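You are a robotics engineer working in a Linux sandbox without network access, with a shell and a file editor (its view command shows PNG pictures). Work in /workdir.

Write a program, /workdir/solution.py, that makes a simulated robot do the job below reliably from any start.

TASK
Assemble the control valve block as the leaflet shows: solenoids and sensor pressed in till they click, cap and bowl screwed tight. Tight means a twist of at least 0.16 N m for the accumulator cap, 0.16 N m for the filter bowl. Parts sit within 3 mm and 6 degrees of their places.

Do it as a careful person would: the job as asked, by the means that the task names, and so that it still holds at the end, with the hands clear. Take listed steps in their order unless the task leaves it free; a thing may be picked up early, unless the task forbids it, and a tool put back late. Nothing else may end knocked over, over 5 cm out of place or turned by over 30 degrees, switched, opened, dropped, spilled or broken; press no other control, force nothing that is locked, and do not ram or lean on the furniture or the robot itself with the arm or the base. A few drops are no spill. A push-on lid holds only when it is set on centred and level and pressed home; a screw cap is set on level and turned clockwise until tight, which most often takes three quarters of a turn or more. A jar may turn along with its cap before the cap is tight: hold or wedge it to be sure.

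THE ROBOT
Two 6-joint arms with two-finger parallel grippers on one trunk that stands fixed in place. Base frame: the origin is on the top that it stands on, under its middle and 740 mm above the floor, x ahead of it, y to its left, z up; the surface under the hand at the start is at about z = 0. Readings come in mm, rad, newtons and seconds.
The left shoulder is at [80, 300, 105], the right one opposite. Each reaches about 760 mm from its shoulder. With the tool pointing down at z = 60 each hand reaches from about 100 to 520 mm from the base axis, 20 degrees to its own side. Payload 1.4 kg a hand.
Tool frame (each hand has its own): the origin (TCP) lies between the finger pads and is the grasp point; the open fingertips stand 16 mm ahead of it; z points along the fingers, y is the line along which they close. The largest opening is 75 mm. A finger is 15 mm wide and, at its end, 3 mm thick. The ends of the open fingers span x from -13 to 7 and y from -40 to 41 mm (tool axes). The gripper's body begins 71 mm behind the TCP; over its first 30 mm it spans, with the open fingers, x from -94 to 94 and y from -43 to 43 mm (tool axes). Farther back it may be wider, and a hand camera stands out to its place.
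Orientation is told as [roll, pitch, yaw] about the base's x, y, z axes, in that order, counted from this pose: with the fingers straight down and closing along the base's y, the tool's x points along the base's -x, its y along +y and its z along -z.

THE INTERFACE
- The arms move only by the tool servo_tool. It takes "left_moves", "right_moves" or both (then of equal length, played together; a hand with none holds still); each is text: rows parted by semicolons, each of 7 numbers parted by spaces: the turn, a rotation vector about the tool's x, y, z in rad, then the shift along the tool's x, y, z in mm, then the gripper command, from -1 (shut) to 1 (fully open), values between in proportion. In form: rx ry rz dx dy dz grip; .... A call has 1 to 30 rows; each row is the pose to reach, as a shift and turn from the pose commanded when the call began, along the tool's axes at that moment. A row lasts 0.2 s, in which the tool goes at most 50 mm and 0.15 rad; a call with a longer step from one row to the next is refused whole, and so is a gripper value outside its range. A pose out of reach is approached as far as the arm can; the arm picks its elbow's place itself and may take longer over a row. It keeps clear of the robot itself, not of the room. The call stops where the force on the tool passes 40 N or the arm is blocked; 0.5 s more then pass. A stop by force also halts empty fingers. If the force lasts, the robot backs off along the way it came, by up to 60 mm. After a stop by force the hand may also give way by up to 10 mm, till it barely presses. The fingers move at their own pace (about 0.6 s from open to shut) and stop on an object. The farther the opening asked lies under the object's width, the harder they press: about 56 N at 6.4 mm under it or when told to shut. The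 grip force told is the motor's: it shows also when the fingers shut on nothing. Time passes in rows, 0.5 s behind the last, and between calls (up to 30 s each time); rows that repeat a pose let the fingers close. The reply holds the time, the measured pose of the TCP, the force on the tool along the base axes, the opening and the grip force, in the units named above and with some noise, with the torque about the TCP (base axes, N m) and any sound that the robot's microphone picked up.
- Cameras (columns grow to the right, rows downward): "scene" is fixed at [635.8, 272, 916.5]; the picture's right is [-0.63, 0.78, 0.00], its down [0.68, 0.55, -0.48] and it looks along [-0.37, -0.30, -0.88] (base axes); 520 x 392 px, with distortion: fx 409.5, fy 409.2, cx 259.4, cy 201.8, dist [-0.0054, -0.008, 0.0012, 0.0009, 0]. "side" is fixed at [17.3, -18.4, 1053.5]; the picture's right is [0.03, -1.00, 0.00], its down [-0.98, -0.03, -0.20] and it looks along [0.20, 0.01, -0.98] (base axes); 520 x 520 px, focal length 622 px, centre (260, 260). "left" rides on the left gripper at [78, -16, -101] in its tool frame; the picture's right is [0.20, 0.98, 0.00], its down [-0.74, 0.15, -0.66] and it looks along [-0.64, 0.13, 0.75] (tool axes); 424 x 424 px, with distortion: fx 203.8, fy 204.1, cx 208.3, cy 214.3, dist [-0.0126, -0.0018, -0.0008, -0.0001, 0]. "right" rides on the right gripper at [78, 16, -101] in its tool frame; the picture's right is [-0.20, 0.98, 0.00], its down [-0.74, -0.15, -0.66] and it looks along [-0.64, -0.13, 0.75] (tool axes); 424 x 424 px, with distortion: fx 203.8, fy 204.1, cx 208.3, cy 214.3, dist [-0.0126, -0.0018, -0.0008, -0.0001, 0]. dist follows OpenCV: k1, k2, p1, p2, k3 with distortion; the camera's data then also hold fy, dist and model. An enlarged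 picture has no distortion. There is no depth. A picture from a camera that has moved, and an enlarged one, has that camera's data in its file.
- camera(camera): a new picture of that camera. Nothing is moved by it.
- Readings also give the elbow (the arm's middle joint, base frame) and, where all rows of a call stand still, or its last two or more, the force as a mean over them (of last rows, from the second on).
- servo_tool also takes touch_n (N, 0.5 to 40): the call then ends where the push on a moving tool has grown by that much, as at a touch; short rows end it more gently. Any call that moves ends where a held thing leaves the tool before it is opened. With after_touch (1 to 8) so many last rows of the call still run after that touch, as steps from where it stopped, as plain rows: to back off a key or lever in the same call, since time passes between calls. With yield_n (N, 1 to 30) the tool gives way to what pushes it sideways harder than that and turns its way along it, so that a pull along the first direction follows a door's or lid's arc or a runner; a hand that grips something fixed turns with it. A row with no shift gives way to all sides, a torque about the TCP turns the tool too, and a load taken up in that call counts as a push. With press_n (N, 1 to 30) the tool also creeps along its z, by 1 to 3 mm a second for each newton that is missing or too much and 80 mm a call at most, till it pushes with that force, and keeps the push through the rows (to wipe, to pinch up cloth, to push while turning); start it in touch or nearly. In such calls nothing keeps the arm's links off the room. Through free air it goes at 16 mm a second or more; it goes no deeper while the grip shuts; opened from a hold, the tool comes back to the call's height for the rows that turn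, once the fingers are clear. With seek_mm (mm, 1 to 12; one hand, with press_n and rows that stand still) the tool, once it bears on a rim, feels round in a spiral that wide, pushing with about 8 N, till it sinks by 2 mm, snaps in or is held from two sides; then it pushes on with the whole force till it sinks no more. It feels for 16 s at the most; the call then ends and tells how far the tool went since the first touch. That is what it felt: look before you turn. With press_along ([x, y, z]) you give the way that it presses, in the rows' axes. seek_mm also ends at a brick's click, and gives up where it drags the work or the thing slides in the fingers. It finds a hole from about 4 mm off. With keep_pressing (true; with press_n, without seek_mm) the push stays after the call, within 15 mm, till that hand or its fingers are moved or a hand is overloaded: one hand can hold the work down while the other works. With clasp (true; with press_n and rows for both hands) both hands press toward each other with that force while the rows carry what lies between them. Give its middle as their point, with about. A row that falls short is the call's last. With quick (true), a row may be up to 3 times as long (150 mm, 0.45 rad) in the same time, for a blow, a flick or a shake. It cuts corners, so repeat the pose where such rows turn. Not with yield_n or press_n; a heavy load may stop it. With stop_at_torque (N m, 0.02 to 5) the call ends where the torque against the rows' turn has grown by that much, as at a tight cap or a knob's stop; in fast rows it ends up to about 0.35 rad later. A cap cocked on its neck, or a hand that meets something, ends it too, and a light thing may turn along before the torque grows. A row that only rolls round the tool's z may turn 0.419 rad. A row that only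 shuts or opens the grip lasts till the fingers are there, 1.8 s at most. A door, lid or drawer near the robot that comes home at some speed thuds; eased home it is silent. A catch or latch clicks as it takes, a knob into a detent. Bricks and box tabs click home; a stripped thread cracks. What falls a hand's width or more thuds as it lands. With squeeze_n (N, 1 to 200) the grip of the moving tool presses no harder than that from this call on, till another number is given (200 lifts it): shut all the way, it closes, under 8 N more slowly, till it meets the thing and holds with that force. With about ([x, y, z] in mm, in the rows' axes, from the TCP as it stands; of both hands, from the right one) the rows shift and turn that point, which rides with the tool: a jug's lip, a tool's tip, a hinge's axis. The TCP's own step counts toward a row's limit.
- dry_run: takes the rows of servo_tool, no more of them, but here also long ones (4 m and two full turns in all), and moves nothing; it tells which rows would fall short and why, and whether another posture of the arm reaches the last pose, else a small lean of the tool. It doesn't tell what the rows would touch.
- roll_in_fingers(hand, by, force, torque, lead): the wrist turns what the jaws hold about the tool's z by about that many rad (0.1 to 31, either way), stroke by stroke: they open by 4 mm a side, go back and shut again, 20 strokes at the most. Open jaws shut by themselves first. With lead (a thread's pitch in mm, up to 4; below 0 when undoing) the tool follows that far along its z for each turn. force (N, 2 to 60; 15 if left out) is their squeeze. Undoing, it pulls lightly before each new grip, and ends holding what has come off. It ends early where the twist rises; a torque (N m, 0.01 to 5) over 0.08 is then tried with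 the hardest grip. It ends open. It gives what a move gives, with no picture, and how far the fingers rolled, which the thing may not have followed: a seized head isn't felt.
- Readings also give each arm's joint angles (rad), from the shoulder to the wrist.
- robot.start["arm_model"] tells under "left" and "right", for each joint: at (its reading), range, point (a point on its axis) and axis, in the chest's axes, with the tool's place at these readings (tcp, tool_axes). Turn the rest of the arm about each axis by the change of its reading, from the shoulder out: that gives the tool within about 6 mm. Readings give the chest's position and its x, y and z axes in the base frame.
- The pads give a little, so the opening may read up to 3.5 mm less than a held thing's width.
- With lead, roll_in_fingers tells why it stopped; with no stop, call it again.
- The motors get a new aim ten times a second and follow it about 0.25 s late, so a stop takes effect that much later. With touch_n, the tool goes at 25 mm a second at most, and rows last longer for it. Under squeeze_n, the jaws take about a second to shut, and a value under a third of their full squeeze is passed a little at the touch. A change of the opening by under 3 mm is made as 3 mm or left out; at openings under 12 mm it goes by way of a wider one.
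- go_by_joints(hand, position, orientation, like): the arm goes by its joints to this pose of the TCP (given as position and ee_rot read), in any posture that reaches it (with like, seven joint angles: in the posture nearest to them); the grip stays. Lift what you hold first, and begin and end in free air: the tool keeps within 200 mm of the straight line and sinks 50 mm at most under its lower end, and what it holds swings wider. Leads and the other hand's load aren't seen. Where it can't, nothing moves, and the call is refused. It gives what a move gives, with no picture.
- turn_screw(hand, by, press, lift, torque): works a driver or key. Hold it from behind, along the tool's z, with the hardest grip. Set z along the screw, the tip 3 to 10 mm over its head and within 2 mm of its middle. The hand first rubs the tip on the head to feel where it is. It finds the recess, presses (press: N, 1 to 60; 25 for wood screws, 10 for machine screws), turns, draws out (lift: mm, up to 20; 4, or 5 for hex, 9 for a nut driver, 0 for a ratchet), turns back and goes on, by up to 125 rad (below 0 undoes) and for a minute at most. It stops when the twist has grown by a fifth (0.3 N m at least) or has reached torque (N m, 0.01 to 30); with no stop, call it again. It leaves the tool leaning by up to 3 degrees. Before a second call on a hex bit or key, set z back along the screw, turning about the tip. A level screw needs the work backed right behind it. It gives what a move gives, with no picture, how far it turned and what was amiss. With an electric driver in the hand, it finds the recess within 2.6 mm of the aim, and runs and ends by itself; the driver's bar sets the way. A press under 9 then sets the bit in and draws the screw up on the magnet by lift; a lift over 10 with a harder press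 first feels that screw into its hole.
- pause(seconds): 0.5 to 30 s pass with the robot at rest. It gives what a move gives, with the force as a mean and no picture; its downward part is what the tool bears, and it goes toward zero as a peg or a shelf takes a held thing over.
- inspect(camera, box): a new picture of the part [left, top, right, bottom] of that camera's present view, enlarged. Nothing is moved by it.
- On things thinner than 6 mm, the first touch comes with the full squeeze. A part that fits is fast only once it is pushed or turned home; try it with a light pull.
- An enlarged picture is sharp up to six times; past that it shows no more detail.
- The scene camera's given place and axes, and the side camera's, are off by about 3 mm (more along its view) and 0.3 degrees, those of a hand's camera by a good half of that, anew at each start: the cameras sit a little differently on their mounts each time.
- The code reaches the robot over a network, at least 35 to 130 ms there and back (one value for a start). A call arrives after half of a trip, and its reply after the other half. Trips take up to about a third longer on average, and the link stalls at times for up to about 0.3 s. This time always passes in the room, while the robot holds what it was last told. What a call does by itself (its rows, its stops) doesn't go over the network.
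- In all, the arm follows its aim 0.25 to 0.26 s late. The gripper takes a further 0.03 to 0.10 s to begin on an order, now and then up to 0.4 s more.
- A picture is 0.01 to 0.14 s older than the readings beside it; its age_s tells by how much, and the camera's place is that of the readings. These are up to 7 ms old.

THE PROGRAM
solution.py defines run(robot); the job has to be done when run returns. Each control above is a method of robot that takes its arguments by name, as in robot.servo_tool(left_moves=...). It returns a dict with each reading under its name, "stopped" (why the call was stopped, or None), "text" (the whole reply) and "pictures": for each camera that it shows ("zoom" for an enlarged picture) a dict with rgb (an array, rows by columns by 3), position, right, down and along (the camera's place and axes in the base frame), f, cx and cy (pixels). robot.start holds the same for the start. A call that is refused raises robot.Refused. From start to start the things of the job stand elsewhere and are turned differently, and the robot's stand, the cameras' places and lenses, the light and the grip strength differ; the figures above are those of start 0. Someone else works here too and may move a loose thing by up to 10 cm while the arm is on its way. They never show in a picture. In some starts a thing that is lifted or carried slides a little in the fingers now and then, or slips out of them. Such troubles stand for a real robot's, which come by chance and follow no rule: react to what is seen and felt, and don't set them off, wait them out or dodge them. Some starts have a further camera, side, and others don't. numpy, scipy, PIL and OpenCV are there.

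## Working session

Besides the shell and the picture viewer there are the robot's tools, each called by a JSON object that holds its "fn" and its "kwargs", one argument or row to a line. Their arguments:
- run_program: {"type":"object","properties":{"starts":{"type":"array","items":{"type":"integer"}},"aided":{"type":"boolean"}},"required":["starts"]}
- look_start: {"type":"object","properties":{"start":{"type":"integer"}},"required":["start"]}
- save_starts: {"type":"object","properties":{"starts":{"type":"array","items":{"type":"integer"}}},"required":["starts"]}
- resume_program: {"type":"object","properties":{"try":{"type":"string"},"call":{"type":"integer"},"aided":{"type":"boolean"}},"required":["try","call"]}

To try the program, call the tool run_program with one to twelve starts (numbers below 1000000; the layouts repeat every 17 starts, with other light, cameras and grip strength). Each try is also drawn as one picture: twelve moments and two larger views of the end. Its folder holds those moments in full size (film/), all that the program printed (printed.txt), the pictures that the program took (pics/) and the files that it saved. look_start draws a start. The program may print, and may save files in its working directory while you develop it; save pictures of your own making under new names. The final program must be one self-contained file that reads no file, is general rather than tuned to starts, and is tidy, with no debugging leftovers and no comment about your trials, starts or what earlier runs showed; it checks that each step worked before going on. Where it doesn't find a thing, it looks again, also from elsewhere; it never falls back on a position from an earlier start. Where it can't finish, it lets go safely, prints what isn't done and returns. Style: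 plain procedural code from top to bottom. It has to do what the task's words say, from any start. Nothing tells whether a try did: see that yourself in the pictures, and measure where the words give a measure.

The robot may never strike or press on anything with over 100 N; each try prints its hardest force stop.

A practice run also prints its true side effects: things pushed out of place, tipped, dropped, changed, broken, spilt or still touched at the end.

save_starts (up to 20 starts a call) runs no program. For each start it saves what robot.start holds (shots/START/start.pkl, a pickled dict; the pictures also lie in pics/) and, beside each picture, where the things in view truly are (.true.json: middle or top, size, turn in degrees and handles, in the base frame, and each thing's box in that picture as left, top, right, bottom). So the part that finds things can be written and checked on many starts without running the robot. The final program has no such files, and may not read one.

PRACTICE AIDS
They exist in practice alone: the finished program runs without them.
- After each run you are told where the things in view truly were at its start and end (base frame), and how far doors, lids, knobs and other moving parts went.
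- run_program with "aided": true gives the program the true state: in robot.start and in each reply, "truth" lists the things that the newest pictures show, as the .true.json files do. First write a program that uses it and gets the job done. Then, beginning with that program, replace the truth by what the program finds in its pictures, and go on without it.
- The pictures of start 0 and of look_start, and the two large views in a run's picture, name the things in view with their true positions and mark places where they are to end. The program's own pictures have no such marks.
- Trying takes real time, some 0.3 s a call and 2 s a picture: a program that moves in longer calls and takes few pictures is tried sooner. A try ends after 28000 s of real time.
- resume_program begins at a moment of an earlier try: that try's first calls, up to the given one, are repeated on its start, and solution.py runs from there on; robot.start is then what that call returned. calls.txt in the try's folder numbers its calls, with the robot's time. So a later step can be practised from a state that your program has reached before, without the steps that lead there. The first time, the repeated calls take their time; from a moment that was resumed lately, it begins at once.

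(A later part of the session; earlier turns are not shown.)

View /tmp/a.png

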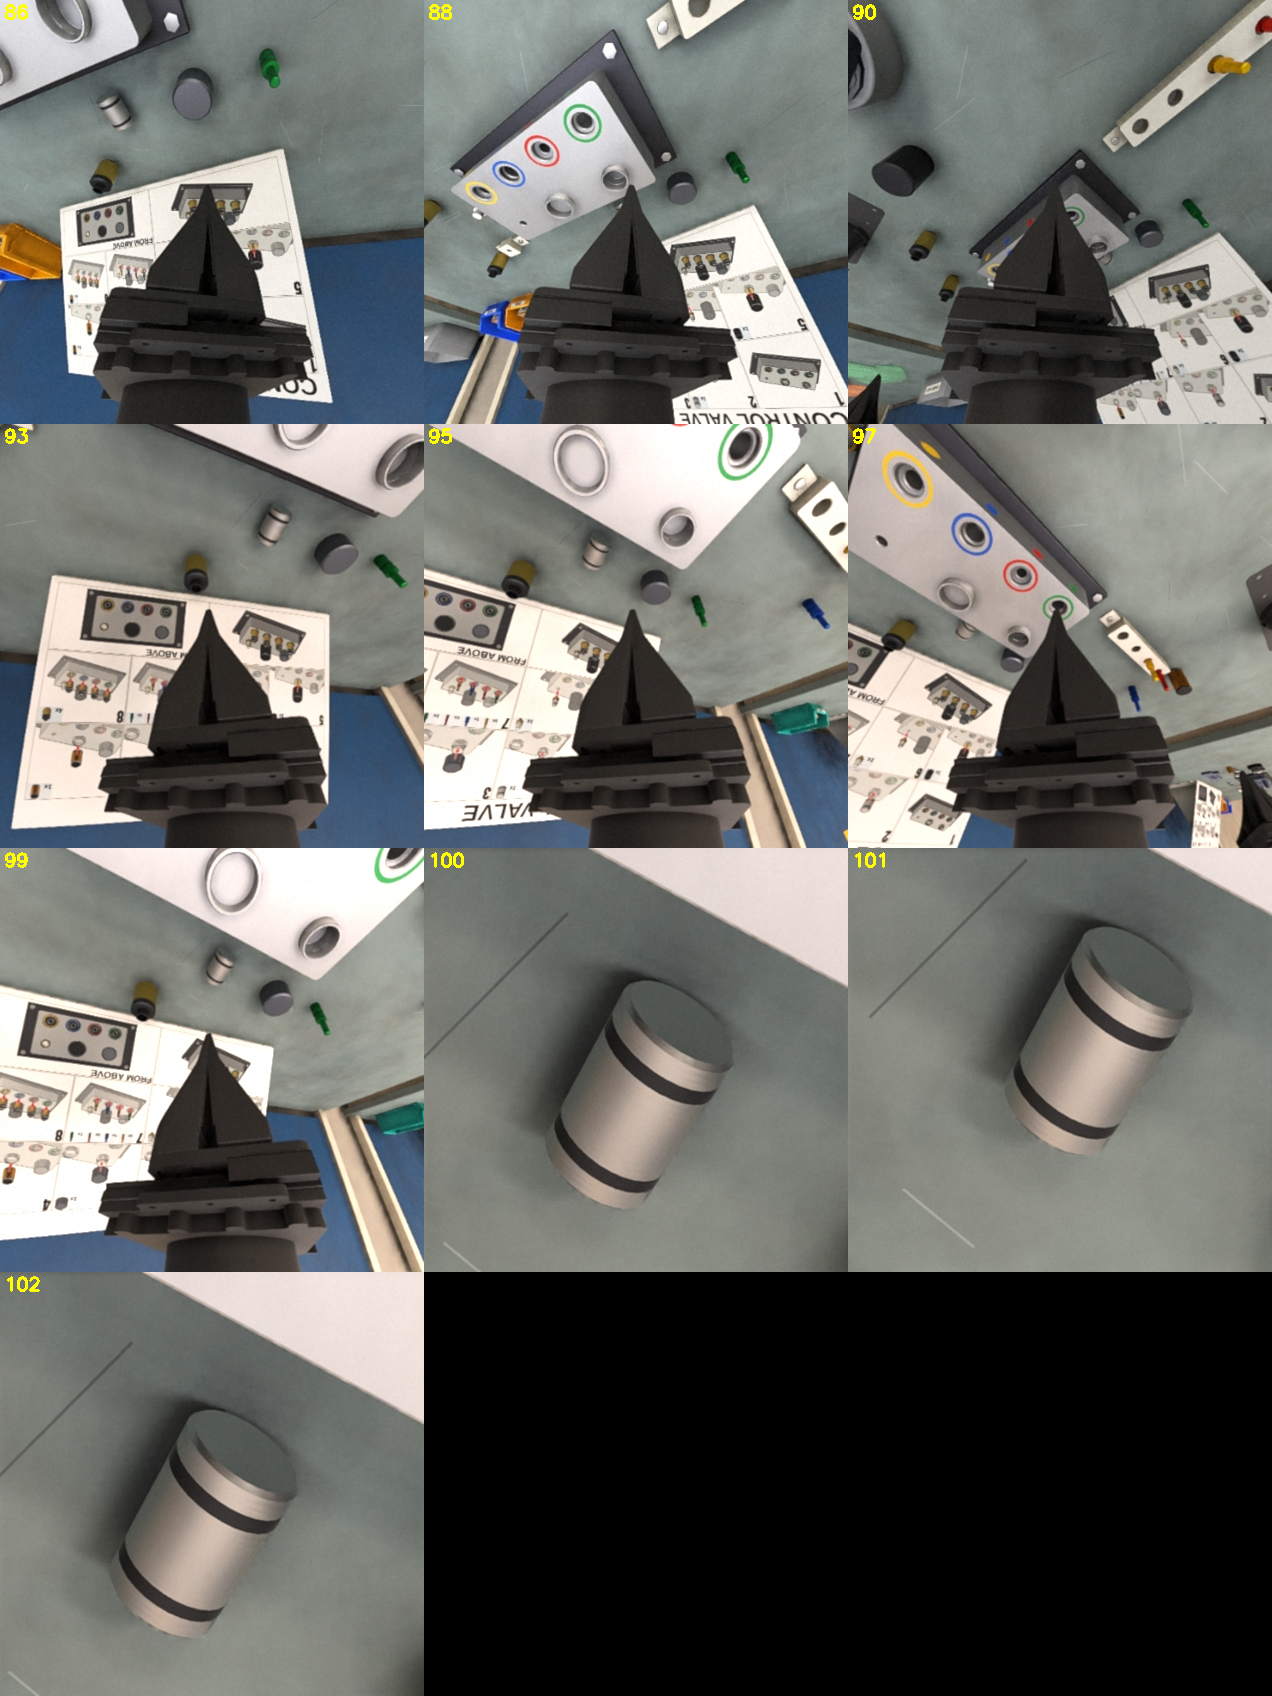

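```bash
cd /workdir; ls; ls src dev; wc -l src/*.py; ls runs | tail -5
```

```text
__pycache__
dev
pics
runs
shots
solution.py
src
start0
dev:
bak16
bak23
bak29
bak34
bak36
basic.py
e1.py
e10.py
e11.py
e12.py
e13.py
e14.py
e2.py
e3.py
e4.py
e5.py
e6.py
e7.py
e8.py
e9.py
ed.py
fake.py
final.py
fit0.py
geo.py
kin.py
kin0.py
mk.sh
pnp.py
prof.py
pv.py
replay.py
res.py
rv.py
shim.py
st.py
t1.py
t10.py
t11.py
t12.py
t13.py
t14.py
t15.py
t16.py
t17.py
t18.py
t19.py
t2.py
t20.py
t21.py
t22.py
t23.py
t24.py
t25.py
t26.py
t27.py
t28.py
t29.py
t3.py
t30.py
t31.py
t32.py
t33.py
t34.py
t35.py
t36.py
t37.py
t38.py
t39.py
t4.py
t40.py
t41.py
t42.py
t43.py
t44.py
t45.py
t46.py
t47.py
t5.py
t6.py
t7.py
t8.py
t9.py
util.py

src:
a_base.py
b_pics.py
b_pics2.py
c_move.py
d_plan.py
e_find.py
f_work.py
  295 src/a_base.py
  244 src/b_pics.py
  304 src/b_pics2.py
  160 src/c_move.py
  351 src/d_plan.py
  265 src/e_find.py
  408 src/f_work.py
 2027 total
037_start33
037_start4
037_start6
037_start7
037_start9
```

```bash
cd /workdir; cat src/a_base.py src/b_pics.py
```

```text
"""Assemble the control valve block as its leaflet shows.

Lengths are mm and angles rad. A pose is a 4 x 4 matrix in the base frame. The hand cameras
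find everything; the block is also their target for calibrating the arms.
"""
import re
from functools import lru_cache
from itertools import chain, islice, product
from types import SimpleNamespace

import cv2
import numpy as np
from scipy.spatial.transform import Rotation

HANDS = ('left', 'right')
SIDE = {'left': 1.0, 'right': -1.0}
UP = np.array([0.0, 0.0, 1.0])


# ---------------------------------------------------------------- the things

def spool_profile(r, colour):
    outline = [(0, 0), (r - 1, 0), (r, 1), (r, 8), (3, 8), (3, 13), (r, 13), (r, 19), (3, 19), (3, 24), (r, 24),
               (r, 32), (4, 32), (4, 55), (3, 56), (0, 56)]
    return [(a, z, colour) for a, z in outline]


# Every part is a turned shape: (radius, height, colour of the face that starts there), from foot to top.
PROFILES = {
    'piston': [(0, 0, 'steel'), (11, 0, 'steel'), (12, 1, 'steel'), (12, 5, 'dark'), (12, 8, 'steel'),
               (12, 26, 'dark'), (12, 29, 'steel'), (12, 33, 'steel'), (11, 34, 'steel'), (0, 34, 'steel')],
    'cap': [(0, 0, 'slate'), (16.3, 0, 'slate'), (19.5, 0, 'slate'), (19.5, 26, 'slate'), (17.5, 28, 'slate'),
            (0, 28, 'slate')],
    'cartridge': [(0, 0, 'dark'), (13, 0, 'dark'), (14, 1, 'dark'), (13.9, 3, 'orange'), (13.9, 42, 'dark'),
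                  (14, 44, 'dark'), (13, 45, 'dark'), (0, 45, 'dark')],
    'bowl': [(0, 0, 'dark'), (19.3, 0, 'dark'), (22.5, 0, 'dark'), (22.5, 50, 'dark'), (20.5, 52, 'dark'),
             (0, 52, 'dark')],
    'sensor': [(0, 0, 'brass'), (3.3, 0, 'brass'), (4, 0.7, 'brass'), (4, 12, 'brass'), (10.5, 12, 'brass'),
               (10.5, 20, 'brass'), (9, 20, 'white'), (9, 35.3, 'white'), (6, 36, 'white'), (6, 44, 'white'),
               (0, 44, 'white')],
    'green': spool_profile(7, 'green'),
    'red': spool_profile(5, 'red'),
    'blue': spool_profile(8, 'blue'),
    'yellow': spool_profile(6, 'yellow'),
    'solenoid': [(0, 0, 'olive'), (9.5, 0, 'olive'), (10.5, 1, 'olive'), (10.5, 6, 'olive'), (14, 6, 'olive'),
                 (14, 36, 'dark'), (14.25, 36, 'dark'), (14.25, 43, 'dark'), (7, 44, 'dark'), (7, 53, 'dark'),
                 (5.5, 53, 'dark'), (0, 53, 'dark')],
}
RADIUS = {kind: max(v[0] for v in profile) for kind, profile in PROFILES.items()}
HEIGHT = {kind: profile[-1][1] for kind, profile in PROFILES.items()}
LYING_SLOPE = {'sensor': -0.1}              # the others lie level

# The block's own frame lies on its top face; x points from the row of bores to the row of necks.
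BLOCK_TOP = 56.0
BLOCK_FACE = (-55.0, 60.7, -111.8, 111.8)
BLOCK_PLATE = (-72.0, 76.0, -136.0, 136.0)
PLATE_TOP, BOLT_TOP = 12.0, 18.0
BORES = {'green': (-31.0, 81.0), 'red': (-31.0, 27.0), 'blue': (-31.0, -27.0), 'yellow': (-31.0, -81.0)}
ACCUMULATOR, FILTER, SENSOR_PORT = (31.0, 75.0), (31.0, -8.0), (31.0, -82.0)
NECK_TOP = 10.0
RACK_DEPTH = 15.0                           # so much of a spool is hidden where it stands in the rack
LEAFLET = (420.0, 193.0, 265.0)             # its width, and the depth and height of its sloping face
RING_TINT = {'green': (-1.0, -0.4, -0.9), 'red': (0.0, -1.0, -1.0), 'blue': (-1.0, -0.7, 0.0),
             'yellow': (0.1, -0.1, -1.0)}

S = SimpleNamespace()       # all that is known about this start; filled by run()


class Trouble(Exception):
    """A step did not work."""


# ---------------------------------------------------------------- geometry

def unit(v):
    return v / (np.linalg.norm(v, axis=-1, keepdims=True) + 1e-12)


def turn(vector):
    return cv2.Rodrigues(np.asarray(vector, float))[0]


def turn_vector(R):
    return Rotation.from_matrix(R).as_rotvec()


def about_x(a):
    return np.array([[1, 0, 0], [0, np.cos(a), -np.sin(a)], [0, np.sin(a), np.cos(a)]])


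def about_y(a):
    return np.array([[np.cos(a), 0, np.sin(a)], [0, 1, 0], [-np.sin(a), 0, np.cos(a)]])


def about_z(a):
    return np.array([[np.cos(a), -np.sin(a), 0], [np.sin(a), np.cos(a), 0], [0, 0, 1]])


def pose(position=(0, 0, 0), R=np.eye(3)):
    T = np.eye(4)
    T[:3, :3], T[:3, 3] = R, position
    return T


def inverse(T):
    return pose(-T[:3, :3].T @ T[:3, 3], T[:3, :3].T)


def carry(T, points):
    return np.asarray(points, float) @ T[:3, :3].T + T[:3, 3]


def nudged(T, step):
    """T shifted by step[:3] and turned by step[3:] about its own origin, both in base axes."""
    return pose(T[:3, 3] + step[:3], turn(step[3:]) @ T[:3, :3])


def difference(T, origin):
    """The step that nudges origin to T."""
    return np.r_[T[:3, 3] - origin[:3, 3], turn_vector(T[:3, :3] @ origin[:3, :3].T)]


def shifted(T, step):
    return pose(T[:3, 3] + step, T[:3, :3])


def raised(T, height):
    return shifted(T, height * UP)


def turned_about(T, point, vector):
    R = turn(vector)
    return pose(point + R @ (T[:3, 3] - point), R @ T[:3, :3])


def swing(a, b):
    """The shortest turn from direction a to direction b, as a vector."""
    axis = np.cross(a, b)
    if np.linalg.norm(axis) < 1e-9:
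        axis = np.cross(a, [0.6, 0.8, 0.0])
    return unit(axis) * np.arccos(np.clip(a @ b, -1, 1))


def tilt_of(T):
    return np.arccos(np.clip(T[2, 2], -1, 1))


def middle_of(kind, T):
    return carry(T, HEIGHT[kind] / 2 * UP)


def circle(centre, radius, count):
    """Points on a level circle and its anticlockwise tangents."""
    a = np.arange(count) * 2 * np.pi / count
    out = np.c_[np.cos(a), np.sin(a), 0 * a]
    return np.asarray(centre, float) + radius * out, np.cross(UP, out)


def segment(start, end, count):
    start, end = np.array(start, float), np.array(end, float)
    return start + np.outer((np.arange(count) + 0.5) / count, end - start), np.tile(unit(end - start), (count, 1))


# ---------------------------------------------------------------- the arms

DOWN = np.diag([-1.0, 1.0, -1.0])
MIRROR = np.diag([1.0, -1.0, 1.0, 1.0])
ARM_BASE = np.array([60.0, 300.0, 105.0])       # of the left arm; the right one is its mirror image
ARM_FOOT, ARM_FOOT_TOP = (23.0, 97.0, 199.0, 401.0), 52.0
UPPER_ARM, FOREARM, WRIST, HAND = 264.0, np.array([-60.0, 0.0, 245.0]), 74.0, np.array([44.0, 0.0, 166.3])
JOINT_LOW = np.array([-2.5, -1.45, 0.55, -1.5, 0.3, -1.97])
JOINT_HIGH = np.array([2.5, 1.95, 2.95, 1.5, 2.85, 1.97])
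TIP = np.array([1.0, 0.0, 15.0])                # between the fingertips, in the tool frame


def arm_base(hand):
    return ARM_BASE * [1, SIDE[hand], 1]


def tool_pose(hand, q):
    R = about_z(-q[0])
    p = ARM_BASE + R @ [20.0, 0, 0]
    for angle, link in zip(q[1:4], (UPPER_ARM * UP, FOREARM, WRIST * UP)):
        R = R @ about_y(angle)
        p = p + R @ link
    R = R @ about_x(-q[4]) @ about_y(q[5]) @ about_x(np.pi / 2)
    T = pose(p + R @ HAND, R)
    return T if hand == 'left' else MIRROR @ T @ MIRROR


def joint_angles(hand, T):
    """The six joint angles for a tool pose; out of reach, the elbow comes out straight."""
    T = T if hand == 'left' else MIRROR @ T @ MIRROR
    wrist = T[:3, 3] - T[:3, :3] @ HAND - ARM_BASE
    q1 = -np.arctan2(wrist[1], wrist[0])
    R = about_z(q1) @ T[:3, :3]
    q5 = np.arccos(np.clip(-R[1, 2], -1, 1))
    pitch = np.arctan2(R[0, 2], R[2, 2]) % (2 * np.pi)
    out, up = np.hypot(*wrist[:2]) - 20 - WRIST * np.sin(pitch), wrist[2] - WRIST * np.cos(pitch)
    fore = np.linalg.norm(FOREARM)
    bend = np.arccos(np.clip((out ** 2 + up ** 2 - UPPER_ARM ** 2 - fore ** 2) / (2 * UPPER_ARM * fore), -1, 1))
    q2 = np.arctan2(out, up) - np.arctan2(fore * np.sin(bend), UPPER_ARM + fore * np.cos(bend))
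    q3 = bend + np.arctan2(-FOREARM[0], FOREARM[2])
    roll = about_x(q5) @ about_y(-pitch) @ R @ about_x(-np.pi / 2)
    return np.array([q1, q2, q3, pitch - q2 - q3, q5, np.arctan2(roll[0, 2], roll[0, 0])])


# The estimate holds the block's x, y and yaw, then for each arm: six joint offsets, the shift and
# turn of its foot, and the shift and turn of its camera's mount.
ARM_TERMS = {'left': slice(3, 21), 'right': slice(21, 39)}
ARM_GUESS = np.r_[0, 0, -0.01, 0.013, 0.003, 0.002, 1.5, 0, -4, 0, -0.015, 0, np.zeros(6)]
ARM_SPREAD = np.r_[0.007, 0.004, 0.007, 0.045, 0.025, 0.04, 10, 3, 3, 0.004, 0.004, 0.004,
                   np.full(3, 1.5), np.full(3, 0.003)]
JOINT_SCATTER = np.array([0.0016, 0.0008, 0.0007, 0.001, 0.0008, 0.0008])


def joint_errors(hand, q, estimate):
    """How far the joints stand from their readings: their offsets, and their sag under the arm's weight."""
    wrist = 1.66 * np.sin(q[1] + q[2] + q[3]) - 0.14 * np.cos(q[5])
    elbow = wrist + 5.1 * np.sin(q[1] + q[2] - 0.24)
    shoulder = elbow + 8.2 * np.sin(q[1])
    sag = np.array([0, 0.85 * shoulder, 1.5 * elbow, 2.8 * wrist + 1.4 * np.tanh(10 * wrist), 0, 0]) / 1000
    return estimate[ARM_TERMS[hand]][:6] + sag


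def foot_error(hand, estimate):
    foot = pose(arm_base(hand))
    return nudged(foot, estimate[ARM_TERMS[hand]][6:12]) @ inverse(foot)


def true_pose(hand, read, estimate):
    q = joint_angles(hand, read)
    return foot_error(hand, estimate) @ tool_pose(hand, q + joint_errors(hand, q, estimate))


def motor_angles(hand, T):
    """What the joints must read for the tool to be truly at T."""
    q = joint_angles(hand, inverse(foot_error(hand, S.estimate)) @ T)
    return q - joint_errors(hand, q - joint_errors(hand, q, S.estimate), S.estimate)


def reach_margin(hand, T):
    q = motor_angles(hand, T)
    return min((q - JOINT_LOW).min(), (JOINT_HIGH - q).min())


def block_pose(estimate=None):
    x, y, yaw = (S.estimate if estimate is None else estimate)[:3]
    return pose((x, y, BLOCK_TOP), about_z(yaw))


def hand_pose(hand):
    return true_pose(hand, S.arms[hand].read, S.estimate)


def take_readings(reply):
    for hand, arm in S.arms.items():
        turned = Rotation.from_euler('xyz', reply[hand + '_ee_rot']).as_matrix()
        arm.read = pose(reply[hand + '_position'], turned @ DOWN)
        arm.width = reply[hand + '_grip_width']
        arm.force = np.array(reply[hand + '_contact_force'])
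        arm.torque = np.array(reply[hand + '_wrist_torque'])
    return reply


def stance(hand, tip, yaw, lean):
    """The tool pose with the fingertips at a point, yawed from the arm's own direction and leaning outward."""
    out = np.asarray(tip, float) - arm_base(hand)
    R = about_z(np.arctan2(out[1], out[0]) + yaw) @ about_y(-lean) @ DOWN
    return pose(tip - R @ TIP, R)


def upper_arm_gap(hand, T, points):
    """How near points that ride with the tool come to its own upper arm."""
    q = joint_angles(hand, inverse(foot_error(hand, S.estimate)) @ T)
    link = pose(ARM_BASE + about_z(-q[0]) @ [20.0, 0, 0], about_z(-q[0]) @ about_y(q[1]))
    x, y, z = carry(inverse(link), carry(tool_pose(hand, q), points) * [1, SIDE[hand], 1]).T
    return np.maximum(np.hypot(x, z - np.clip(z, 0, UPPER_ARM)) - 32, np.abs(y) - 38).min()


def within_reach(hand, T):
    """T, leant outward about the fingertips and drawn away from the arm's base no more than the arm needs; or None."""
    tip = carry(T, TIP)
    out = (tip - arm_base(hand)) * [1, 1, 0]
    near = max(0.0, 170 - np.linalg.norm(out))
    lean, away = 0.0, 0.0
    while lean < 1 and away < 100:
        leant = shifted(turned_about(T, tip, lean * np.cross(unit(out), UP)), (away + 2 * near * lean) * unit(out))
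        if reach_margin(hand, leant) < 0:
            lean += 0.02
        elif np.linalg.norm(out) < 260 and upper_arm_gap(hand, leant, hand_points(hand, 40)) < 7:
            away += 4
        else:
            return leant
    return None


# ---------------------------------------------------------------- pictures

# A finger's corners in the tool frame; y counts outward from its pad.
FINGER = np.array([(7, 0, 17), (7, 3.5, 17), (-5, 0, 17), (-5, 3.5, 17), (7, 7.5, -6), (-25, 7.5, -6), (-25, 0, -6),
                   (8, 27, -52), (8, 2, -52), (-66, 2, -52), (-66, 27, -52), (8, 27, -68), (8, 2, -68)], float)
PALM = np.array([(x, y, z) for x in (-94, 8) for y in (-44, 44) for z in (-60, -140)], float)


def project(view, points):
    """Pixel positions of points in the base frame."""
    local = (points - view.pose[:3, 3]) @ view.pose[:3, :3]
    depth = np.maximum(local[..., 2], 1.0)
    x, y = local[..., 0] / depth, local[..., 1] / depth
    k1, k2, p1, p2 = view.dist[:4]
    r2 = np.minimum(x * x + y * y, 4.0)
    scale = 1 + k1 * r2 + k2 * r2 * r2
    return np.stack([(x * scale + 2 * p1 * x * y + p2 * (r2 + 2 * x * x)) * view.focal[0] + view.centre[0],
                     (y * scale + 2 * p2 * x * y + p1 * (r2 + 2 * y * y)) * view.focal[1] + view.centre[1]], -1)


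def pixels_at(image, uv):
    """The nearest pixels; beyond the picture, its border."""
    column = np.clip(np.rint(uv[..., 0]), 0, image.shape[1] - 1).astype(np.intp)
    row = np.clip(np.rint(uv[..., 1]), 0, image.shape[0] - 1).astype(np.intp)
    return image[row, column]


def cover(mask, view, points, margin):
    """Clear the mask where the hull of these points shows."""
    hull = cv2.convexHull(np.clip(np.rint(project(view, points)), -9000, 9000).astype(np.int32))
    cv2.fillConvexPoly(mask, hull, 0)
    cv2.polylines(mask, [hull], True, 0, max(1, int(2 * margin)))


def camera_pose(view, estimate):
    mount = estimate[ARM_TERMS[view.hand]][12:]
    return true_pose(view.hand, view.read, estimate) @ nudged(view.mount, mount)


def make_view(hand, picture):
    """A hand camera's picture with its calibrated pose and the mask of what the gripper leaves free."""
    arm = S.arms[hand]
    axes = Rotation.from_matrix(np.c_[picture['right'], picture['down'], picture['along']]).as_matrix()
    view = SimpleNamespace(
        hand=hand, read=arm.read, mount=inverse(arm.read) @ pose(picture['position'], axes),
        focal=np.array([picture['f'], picture.get('fy', picture['f'])]),
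        centre=np.array([picture['cx'], picture['cy']]) - 0.5, dist=picture.get('dist', np.zeros(5)),
        rgb=picture['rgb'].astype(np.float32), maps=None)
    view.free = np.zeros(view.rgb.shape[:2], np.uint8)
    view.free[3:-3, 3:-3] = 1
    view.pose = nudged(view.mount, S.estimate[ARM_TERMS[hand]][12:])
    margin = view.focal[0] / 100
    for side in (1, -1):
        finger = (FINGER + [0, arm.width / 2, 0]) * [1, side, 1]
        cover(view.free, view, finger[:7], margin)
        cover(view.free, view, finger[4:], margin)
    cover(view.free, view, np.r_[PALM, PALM * [1, 1.6, 1] - [0, 0, 8]], margin)
    view.pose = camera_pose(view, S.estimate)
    return view


def snap(hand, point=None, span=None):
    """A picture from a hand's camera: the whole one, or one enlarged to span so many mm about a point."""
    arm = S.arms[hand]
    if point is None:
        arm.view = make_view(hand, S.robot.camera(camera=hand)['pictures'][hand])
        return arm.view
    whole = SimpleNamespace(**vars(arm.view))
    whole.read = arm.read
    whole.pose = camera_pose(whole, S.estimate)
    size = whole.free.shape[0]
    half = np.clip(span / 2 * whole.focal[0] / ((point - whole.pose[:3, 3]) @ whole.pose[:3, 2]), 36, size / 2 - 1)
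    middle = np.clip(project(whole, point), half, size - half)
    box = [int(v) for v in (*(middle - half), *(middle + half))]
    return make_view(hand, S.robot.inspect(camera=hand, box=box)['pictures']['zoom'])


def find_edges(view, points, tangents, tints, reach):
    """For each outline point: its pixel, its normal, how far along that the picture's edge lies, and if it has one."""
    uv = project(view, points)
    along = unit(project(view, points + 0.1 * tangents) - uv)
    normal = np.c_[along[:, 1], -along[:, 0]]
    steps = np.arange(-np.ceil(reach) - 1.5, np.ceil(reach) + 1.6, 0.5)
    line = uv[:, None] + steps[:, None] * normal[:, None]
    colours = sum(cv2.remap(view.rgb, (line + k * along[:, None]).astype(np.float32), None, cv2.INTER_CUBIC)
                  for k in (-1, 0, 1)) / 3
    jump = (colours[:, 3:] - colours[:, :-3]) / (colours.mean((1, 2))[:, None, None] + 40)
    steps = (steps[3:] + steps[:-3]) / 2
    strength = np.where(tints.any(1)[:, None], np.einsum('nsc,nc->ns', jump, unit(tints)), np.linalg.norm(jump, axis=2))
    peak = (strength[:, 1:-1] >= strength[:, :-2]) & (strength[:, 1:-1] > strength[:, 2:]) & (strength[:, 1:-1] > 0.06)
    merit = peak * np.sqrt(np.abs(strength[:, 1:-1])) * np.exp(-(steps[1:-1] / reach) ** 2)
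    rows, best = np.arange(len(uv)), merit.argmax(1) + 1
    before, top, after = strength[rows, best - 1], strength[rows, best], strength[rows, best + 1]
    found = merit.max(1) > 0
    offset = steps[best] + 0.25 * (before - after) / np.minimum(before - 2 * top + after, -1e-6)
    return uv, normal, np.where(found, offset, 0.0), found


def fit_outline(views, outline, start, spread, reaches, prior=None):
    """Move a thing's pose until its outline lies on the pictures' edges.

    outline(T, eye) gives points, tangents and tints in the thing's own frame for a camera at eye. spread is the
    covariance of the pose about prior. Gives the pose, its information, and the share of the outline that matched:
    in all, and among the edges of the direction that matched least.
    """
    T, prior, stiffness = start, start if prior is None else prior, np.linalg.inv(spread)
    result = SimpleNamespace(pose=T, information=np.zeros((6, 6)), share=0.0, least=0.0, matched=0)
    for reach in reaches:
        slopes, offsets, normals, shown, facing = [], [], [], 0, 1e-6 * np.eye(2)
        for view, mask in views:
            points, tangents, tints = outline(T, view.pose[:3, 3])
            points, tangents = carry(T, points), tangents @ T[:3, :3].T
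            seen = pixels_at(mask, project(view, points)) > 0
            if seen.any():
                points = points[seen]
                zoom = (view.focal[0] / 204) ** (1 if reach > 1.5 else 0.5)
                uv, normal, offset, found = find_edges(view, points, tangents[seen], tints[seen], reach * zoom)
                slope = np.stack([((project(view, points + 0.01 * e) - uv) * normal).sum(1) for e in np.eye(3)], 1)
                slopes.append(np.c_[slope, np.cross(points - T[:3, 3], slope)][found] * 100 / zoom)
                offsets.append(offset[found] / zoom)
                normals.append(normal[found])
                shown, facing = shown + seen.sum(), facing + normal.T @ normal
        if shown < 8:
            return result
        slope, offset = np.vstack(slopes), np.concatenate(offsets)
        step, miss, pull = np.zeros(6), offset, stiffness @ difference(prior, T)
        for scale in (0.6 * reach, 0.35 * reach, 0.2 * reach, 0.2 * reach):
            weight = 1 / (1 + (miss / scale) ** 2) ** 2 / (0.5 * reach) ** 2
            information = slope.T @ (slope * weight[:, None])
            step = np.linalg.solve(information + stiffness, slope.T @ (weight * offset) + pull)
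            miss = offset - slope @ step
        T = nudged(T, step)
        good = np.vstack(normals)[np.abs(miss) < 0.45 * reach]
        result = SimpleNamespace(pose=T, information=information, share=len(good) / shown, matched=len(good),
                                 least=np.linalg.eigvals(np.linalg.solve(facing, good.T @ good)).real.min())
    return result


def spread_of(shift, angle):
    return np.diag(np.r_[np.broadcast_to(shift, 3), np.broadcast_to(angle, 3)] ** 2)


@lru_cache(None)
def rims(kind):
    return np.vstack([circle((0, 0, z), r, 12)[0] for r, z, _ in PROFILES[kind] if r])


def part_hull(kind, T):
    return carry(T, rims(kind))


def clear_mask(view, skip=None, others=()):
    """What the gripper and the known parts leave free to be seen."""
    mask = view.free.copy()
    for part in [p for p in S.parts if p is not skip and p.pose is not None] + list(others):
        if (part.pose[:3, 3] - view.pose[:3, 3]) @ view.pose[:3, 2] > 40:
            cover(mask, view, part_hull(part.kind, part.pose), view.focal[0] / 100)
    return mask


# ---------------------------------------------------------------- the block

@lru_cache(None)
def block_edges():
    plain = np.zeros(3)
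    x0, x1, y0, y1 = BLOCK_FACE
    edges = []
    for colour, (x, y) in BORES.items():
        tint = np.array(RING_TINT[colour])
        edges += [(*circle((x, y, 0), 17.4, 48), tint), (*circle((x, y, 0), 14.5, 48), -tint)]
    edges += [(*circle((*SENSOR_PORT, 0), 5.1, 16), plain),
              (*circle((*ACCUMULATOR, NECK_TOP), 13.0, 24), plain), (*circle((*FILTER, NECK_TOP), 15.1, 24), plain)]
    edges += [(*segment((x, y0 + 8, 0), (x, y1 - 8, 0), 70), plain) for x in (x0, x1)]
    edges += [(*segment((x0 + 8, y, 0), (x1 - 8, y, 0), 36), plain) for y in (y0, y1)]
    return (np.vstack([e[0] for e in edges]), np.vstack([e[1] for e in edges]),
            np.vstack([np.tile(e[2], (len(e[0]), 1)) for e in edges]))


def search_rings(view, xs, ys, yaws):
    """The block pose among those given that best lays the four coloured rings on the picture, and its merit."""
    r, g, b = np.moveaxis(np.log(view.rgb + 25), 2, 0)
    hues = {'green': g - (r + b) / 2, 'red': r - (g + b) / 2, 'blue': b - (r + g) / 2, 'yellow': (r + g) / 2 - b}
    grid = np.stack(np.meshgrid(xs, ys, [BLOCK_TOP], indexing='ij'), -1).reshape(-1, 1, 3)
    merits = np.zeros((len(yaws), len(grid)))
    for colour, centre in BORES.items():
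        hue = cv2.GaussianBlur(hues[colour], (0, 0), 0.7)
        ridge = np.minimum(cv2.morphologyEx(hue, cv2.MORPH_TOPHAT, np.ones((11, 11))), 0.35) / 0.35 * view.free
        ridge = cv2.GaussianBlur(cv2.dilate(ridge, np.ones((3, 3))), (0, 0), 1.0) * view.free
        ring = circle((*centre, 0), 16, 14)[0]
        for merit, yaw in zip(merits, yaws):
            merit += pixels_at(ridge, project(view, grid + ring @ about_z(yaw).T)).mean(1) ** 2 / 4
    k, i = np.unravel_index(merits.argmax(), merits.shape)
    return pose(grid[i, 0], about_z(yaws[k])), merits[k, i]


def seen_block(view, estimate):
    """Where the block would show in a view, by another estimate than the one that the view's pose rests on."""
    return view.pose @ inverse(camera_pose(view, estimate)) @ block_pose(estimate)


def block_slopes(view, estimate):
    """How the seen block pose changes with each term of the estimate."""
    here, slopes = seen_block(view, estimate), np.zeros((6, len(estimate)))
    for i in [0, 1, 2, *range(len(estimate))[ARM_TERMS[view.hand]]]:
        slopes[:, i] = difference(seen_block(view, estimate + 1e-5 * np.eye(len(estimate))[i]), here) / 1e-5
    return slopes


def sight_block(view, closer=(), others=()):
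    """Fit the block in a view and its enlargements and learn from it. Gives its pose as that view has it, or None."""
    views = [view, *closer]
    for each in views:
        each.pose = camera_pose(view, S.estimate)
    expected, slopes = block_pose(), block_slopes(view, S.estimate)
    joints = slopes[:, ARM_TERMS[view.hand]][:, :6] * JOINT_SCATTER
    scatter = joints @ joints.T + spread_of(0.1, 0.0007)
    spread = slopes @ S.covariance @ slopes.T + scatter
    doubt, start = np.sqrt(np.trace(spread[:2, :2])), expected
    reaches = [3, 2, 1.5, 1.2, 1]
    if doubt > 3:
        near = np.arange(-1, 1.01, 1 / 14) * min(3.5 * doubt, 42)
        start, merit = search_rings(view, S.estimate[0] + near, S.estimate[1] + near,
                                    S.estimate[2] + np.arange(-0.18, 0.19, 0.03))
        if merit < 0.25:
            return None
        reaches = [6, 6, 4] + reaches
    fit = fit_outline([(each, clear_mask(each, others=others)) for each in views], lambda T, eye: block_edges(),
                      start, 2 * spread, reaches, expected)
    if fit.matched < (200 if doubt > 3 else 60) or fit.share < 0.5:
        return None
    noise = np.linalg.inv(fit.information + 1e-3 * np.linalg.inv(spread)) + scatter
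    estimate = S.estimate
    for _ in range(3 if doubt > 3 else 1):
        slopes = block_slopes(view, estimate)
        gain = S.covariance @ slopes.T @ np.linalg.inv(slopes @ S.covariance @ slopes.T + noise)
        surprise = difference(fit.pose, seen_block(view, estimate)) + slopes @ (estimate - S.estimate)
        estimate = S.estimate + gain @ surprise
    S.estimate, S.covariance = estimate, S.covariance - gain @ slopes @ S.covariance
    seen = inverse(view.pose) @ fit.pose
    for each in views:
        each.pose = camera_pose(view, S.estimate)
    return view.pose @ seen
```

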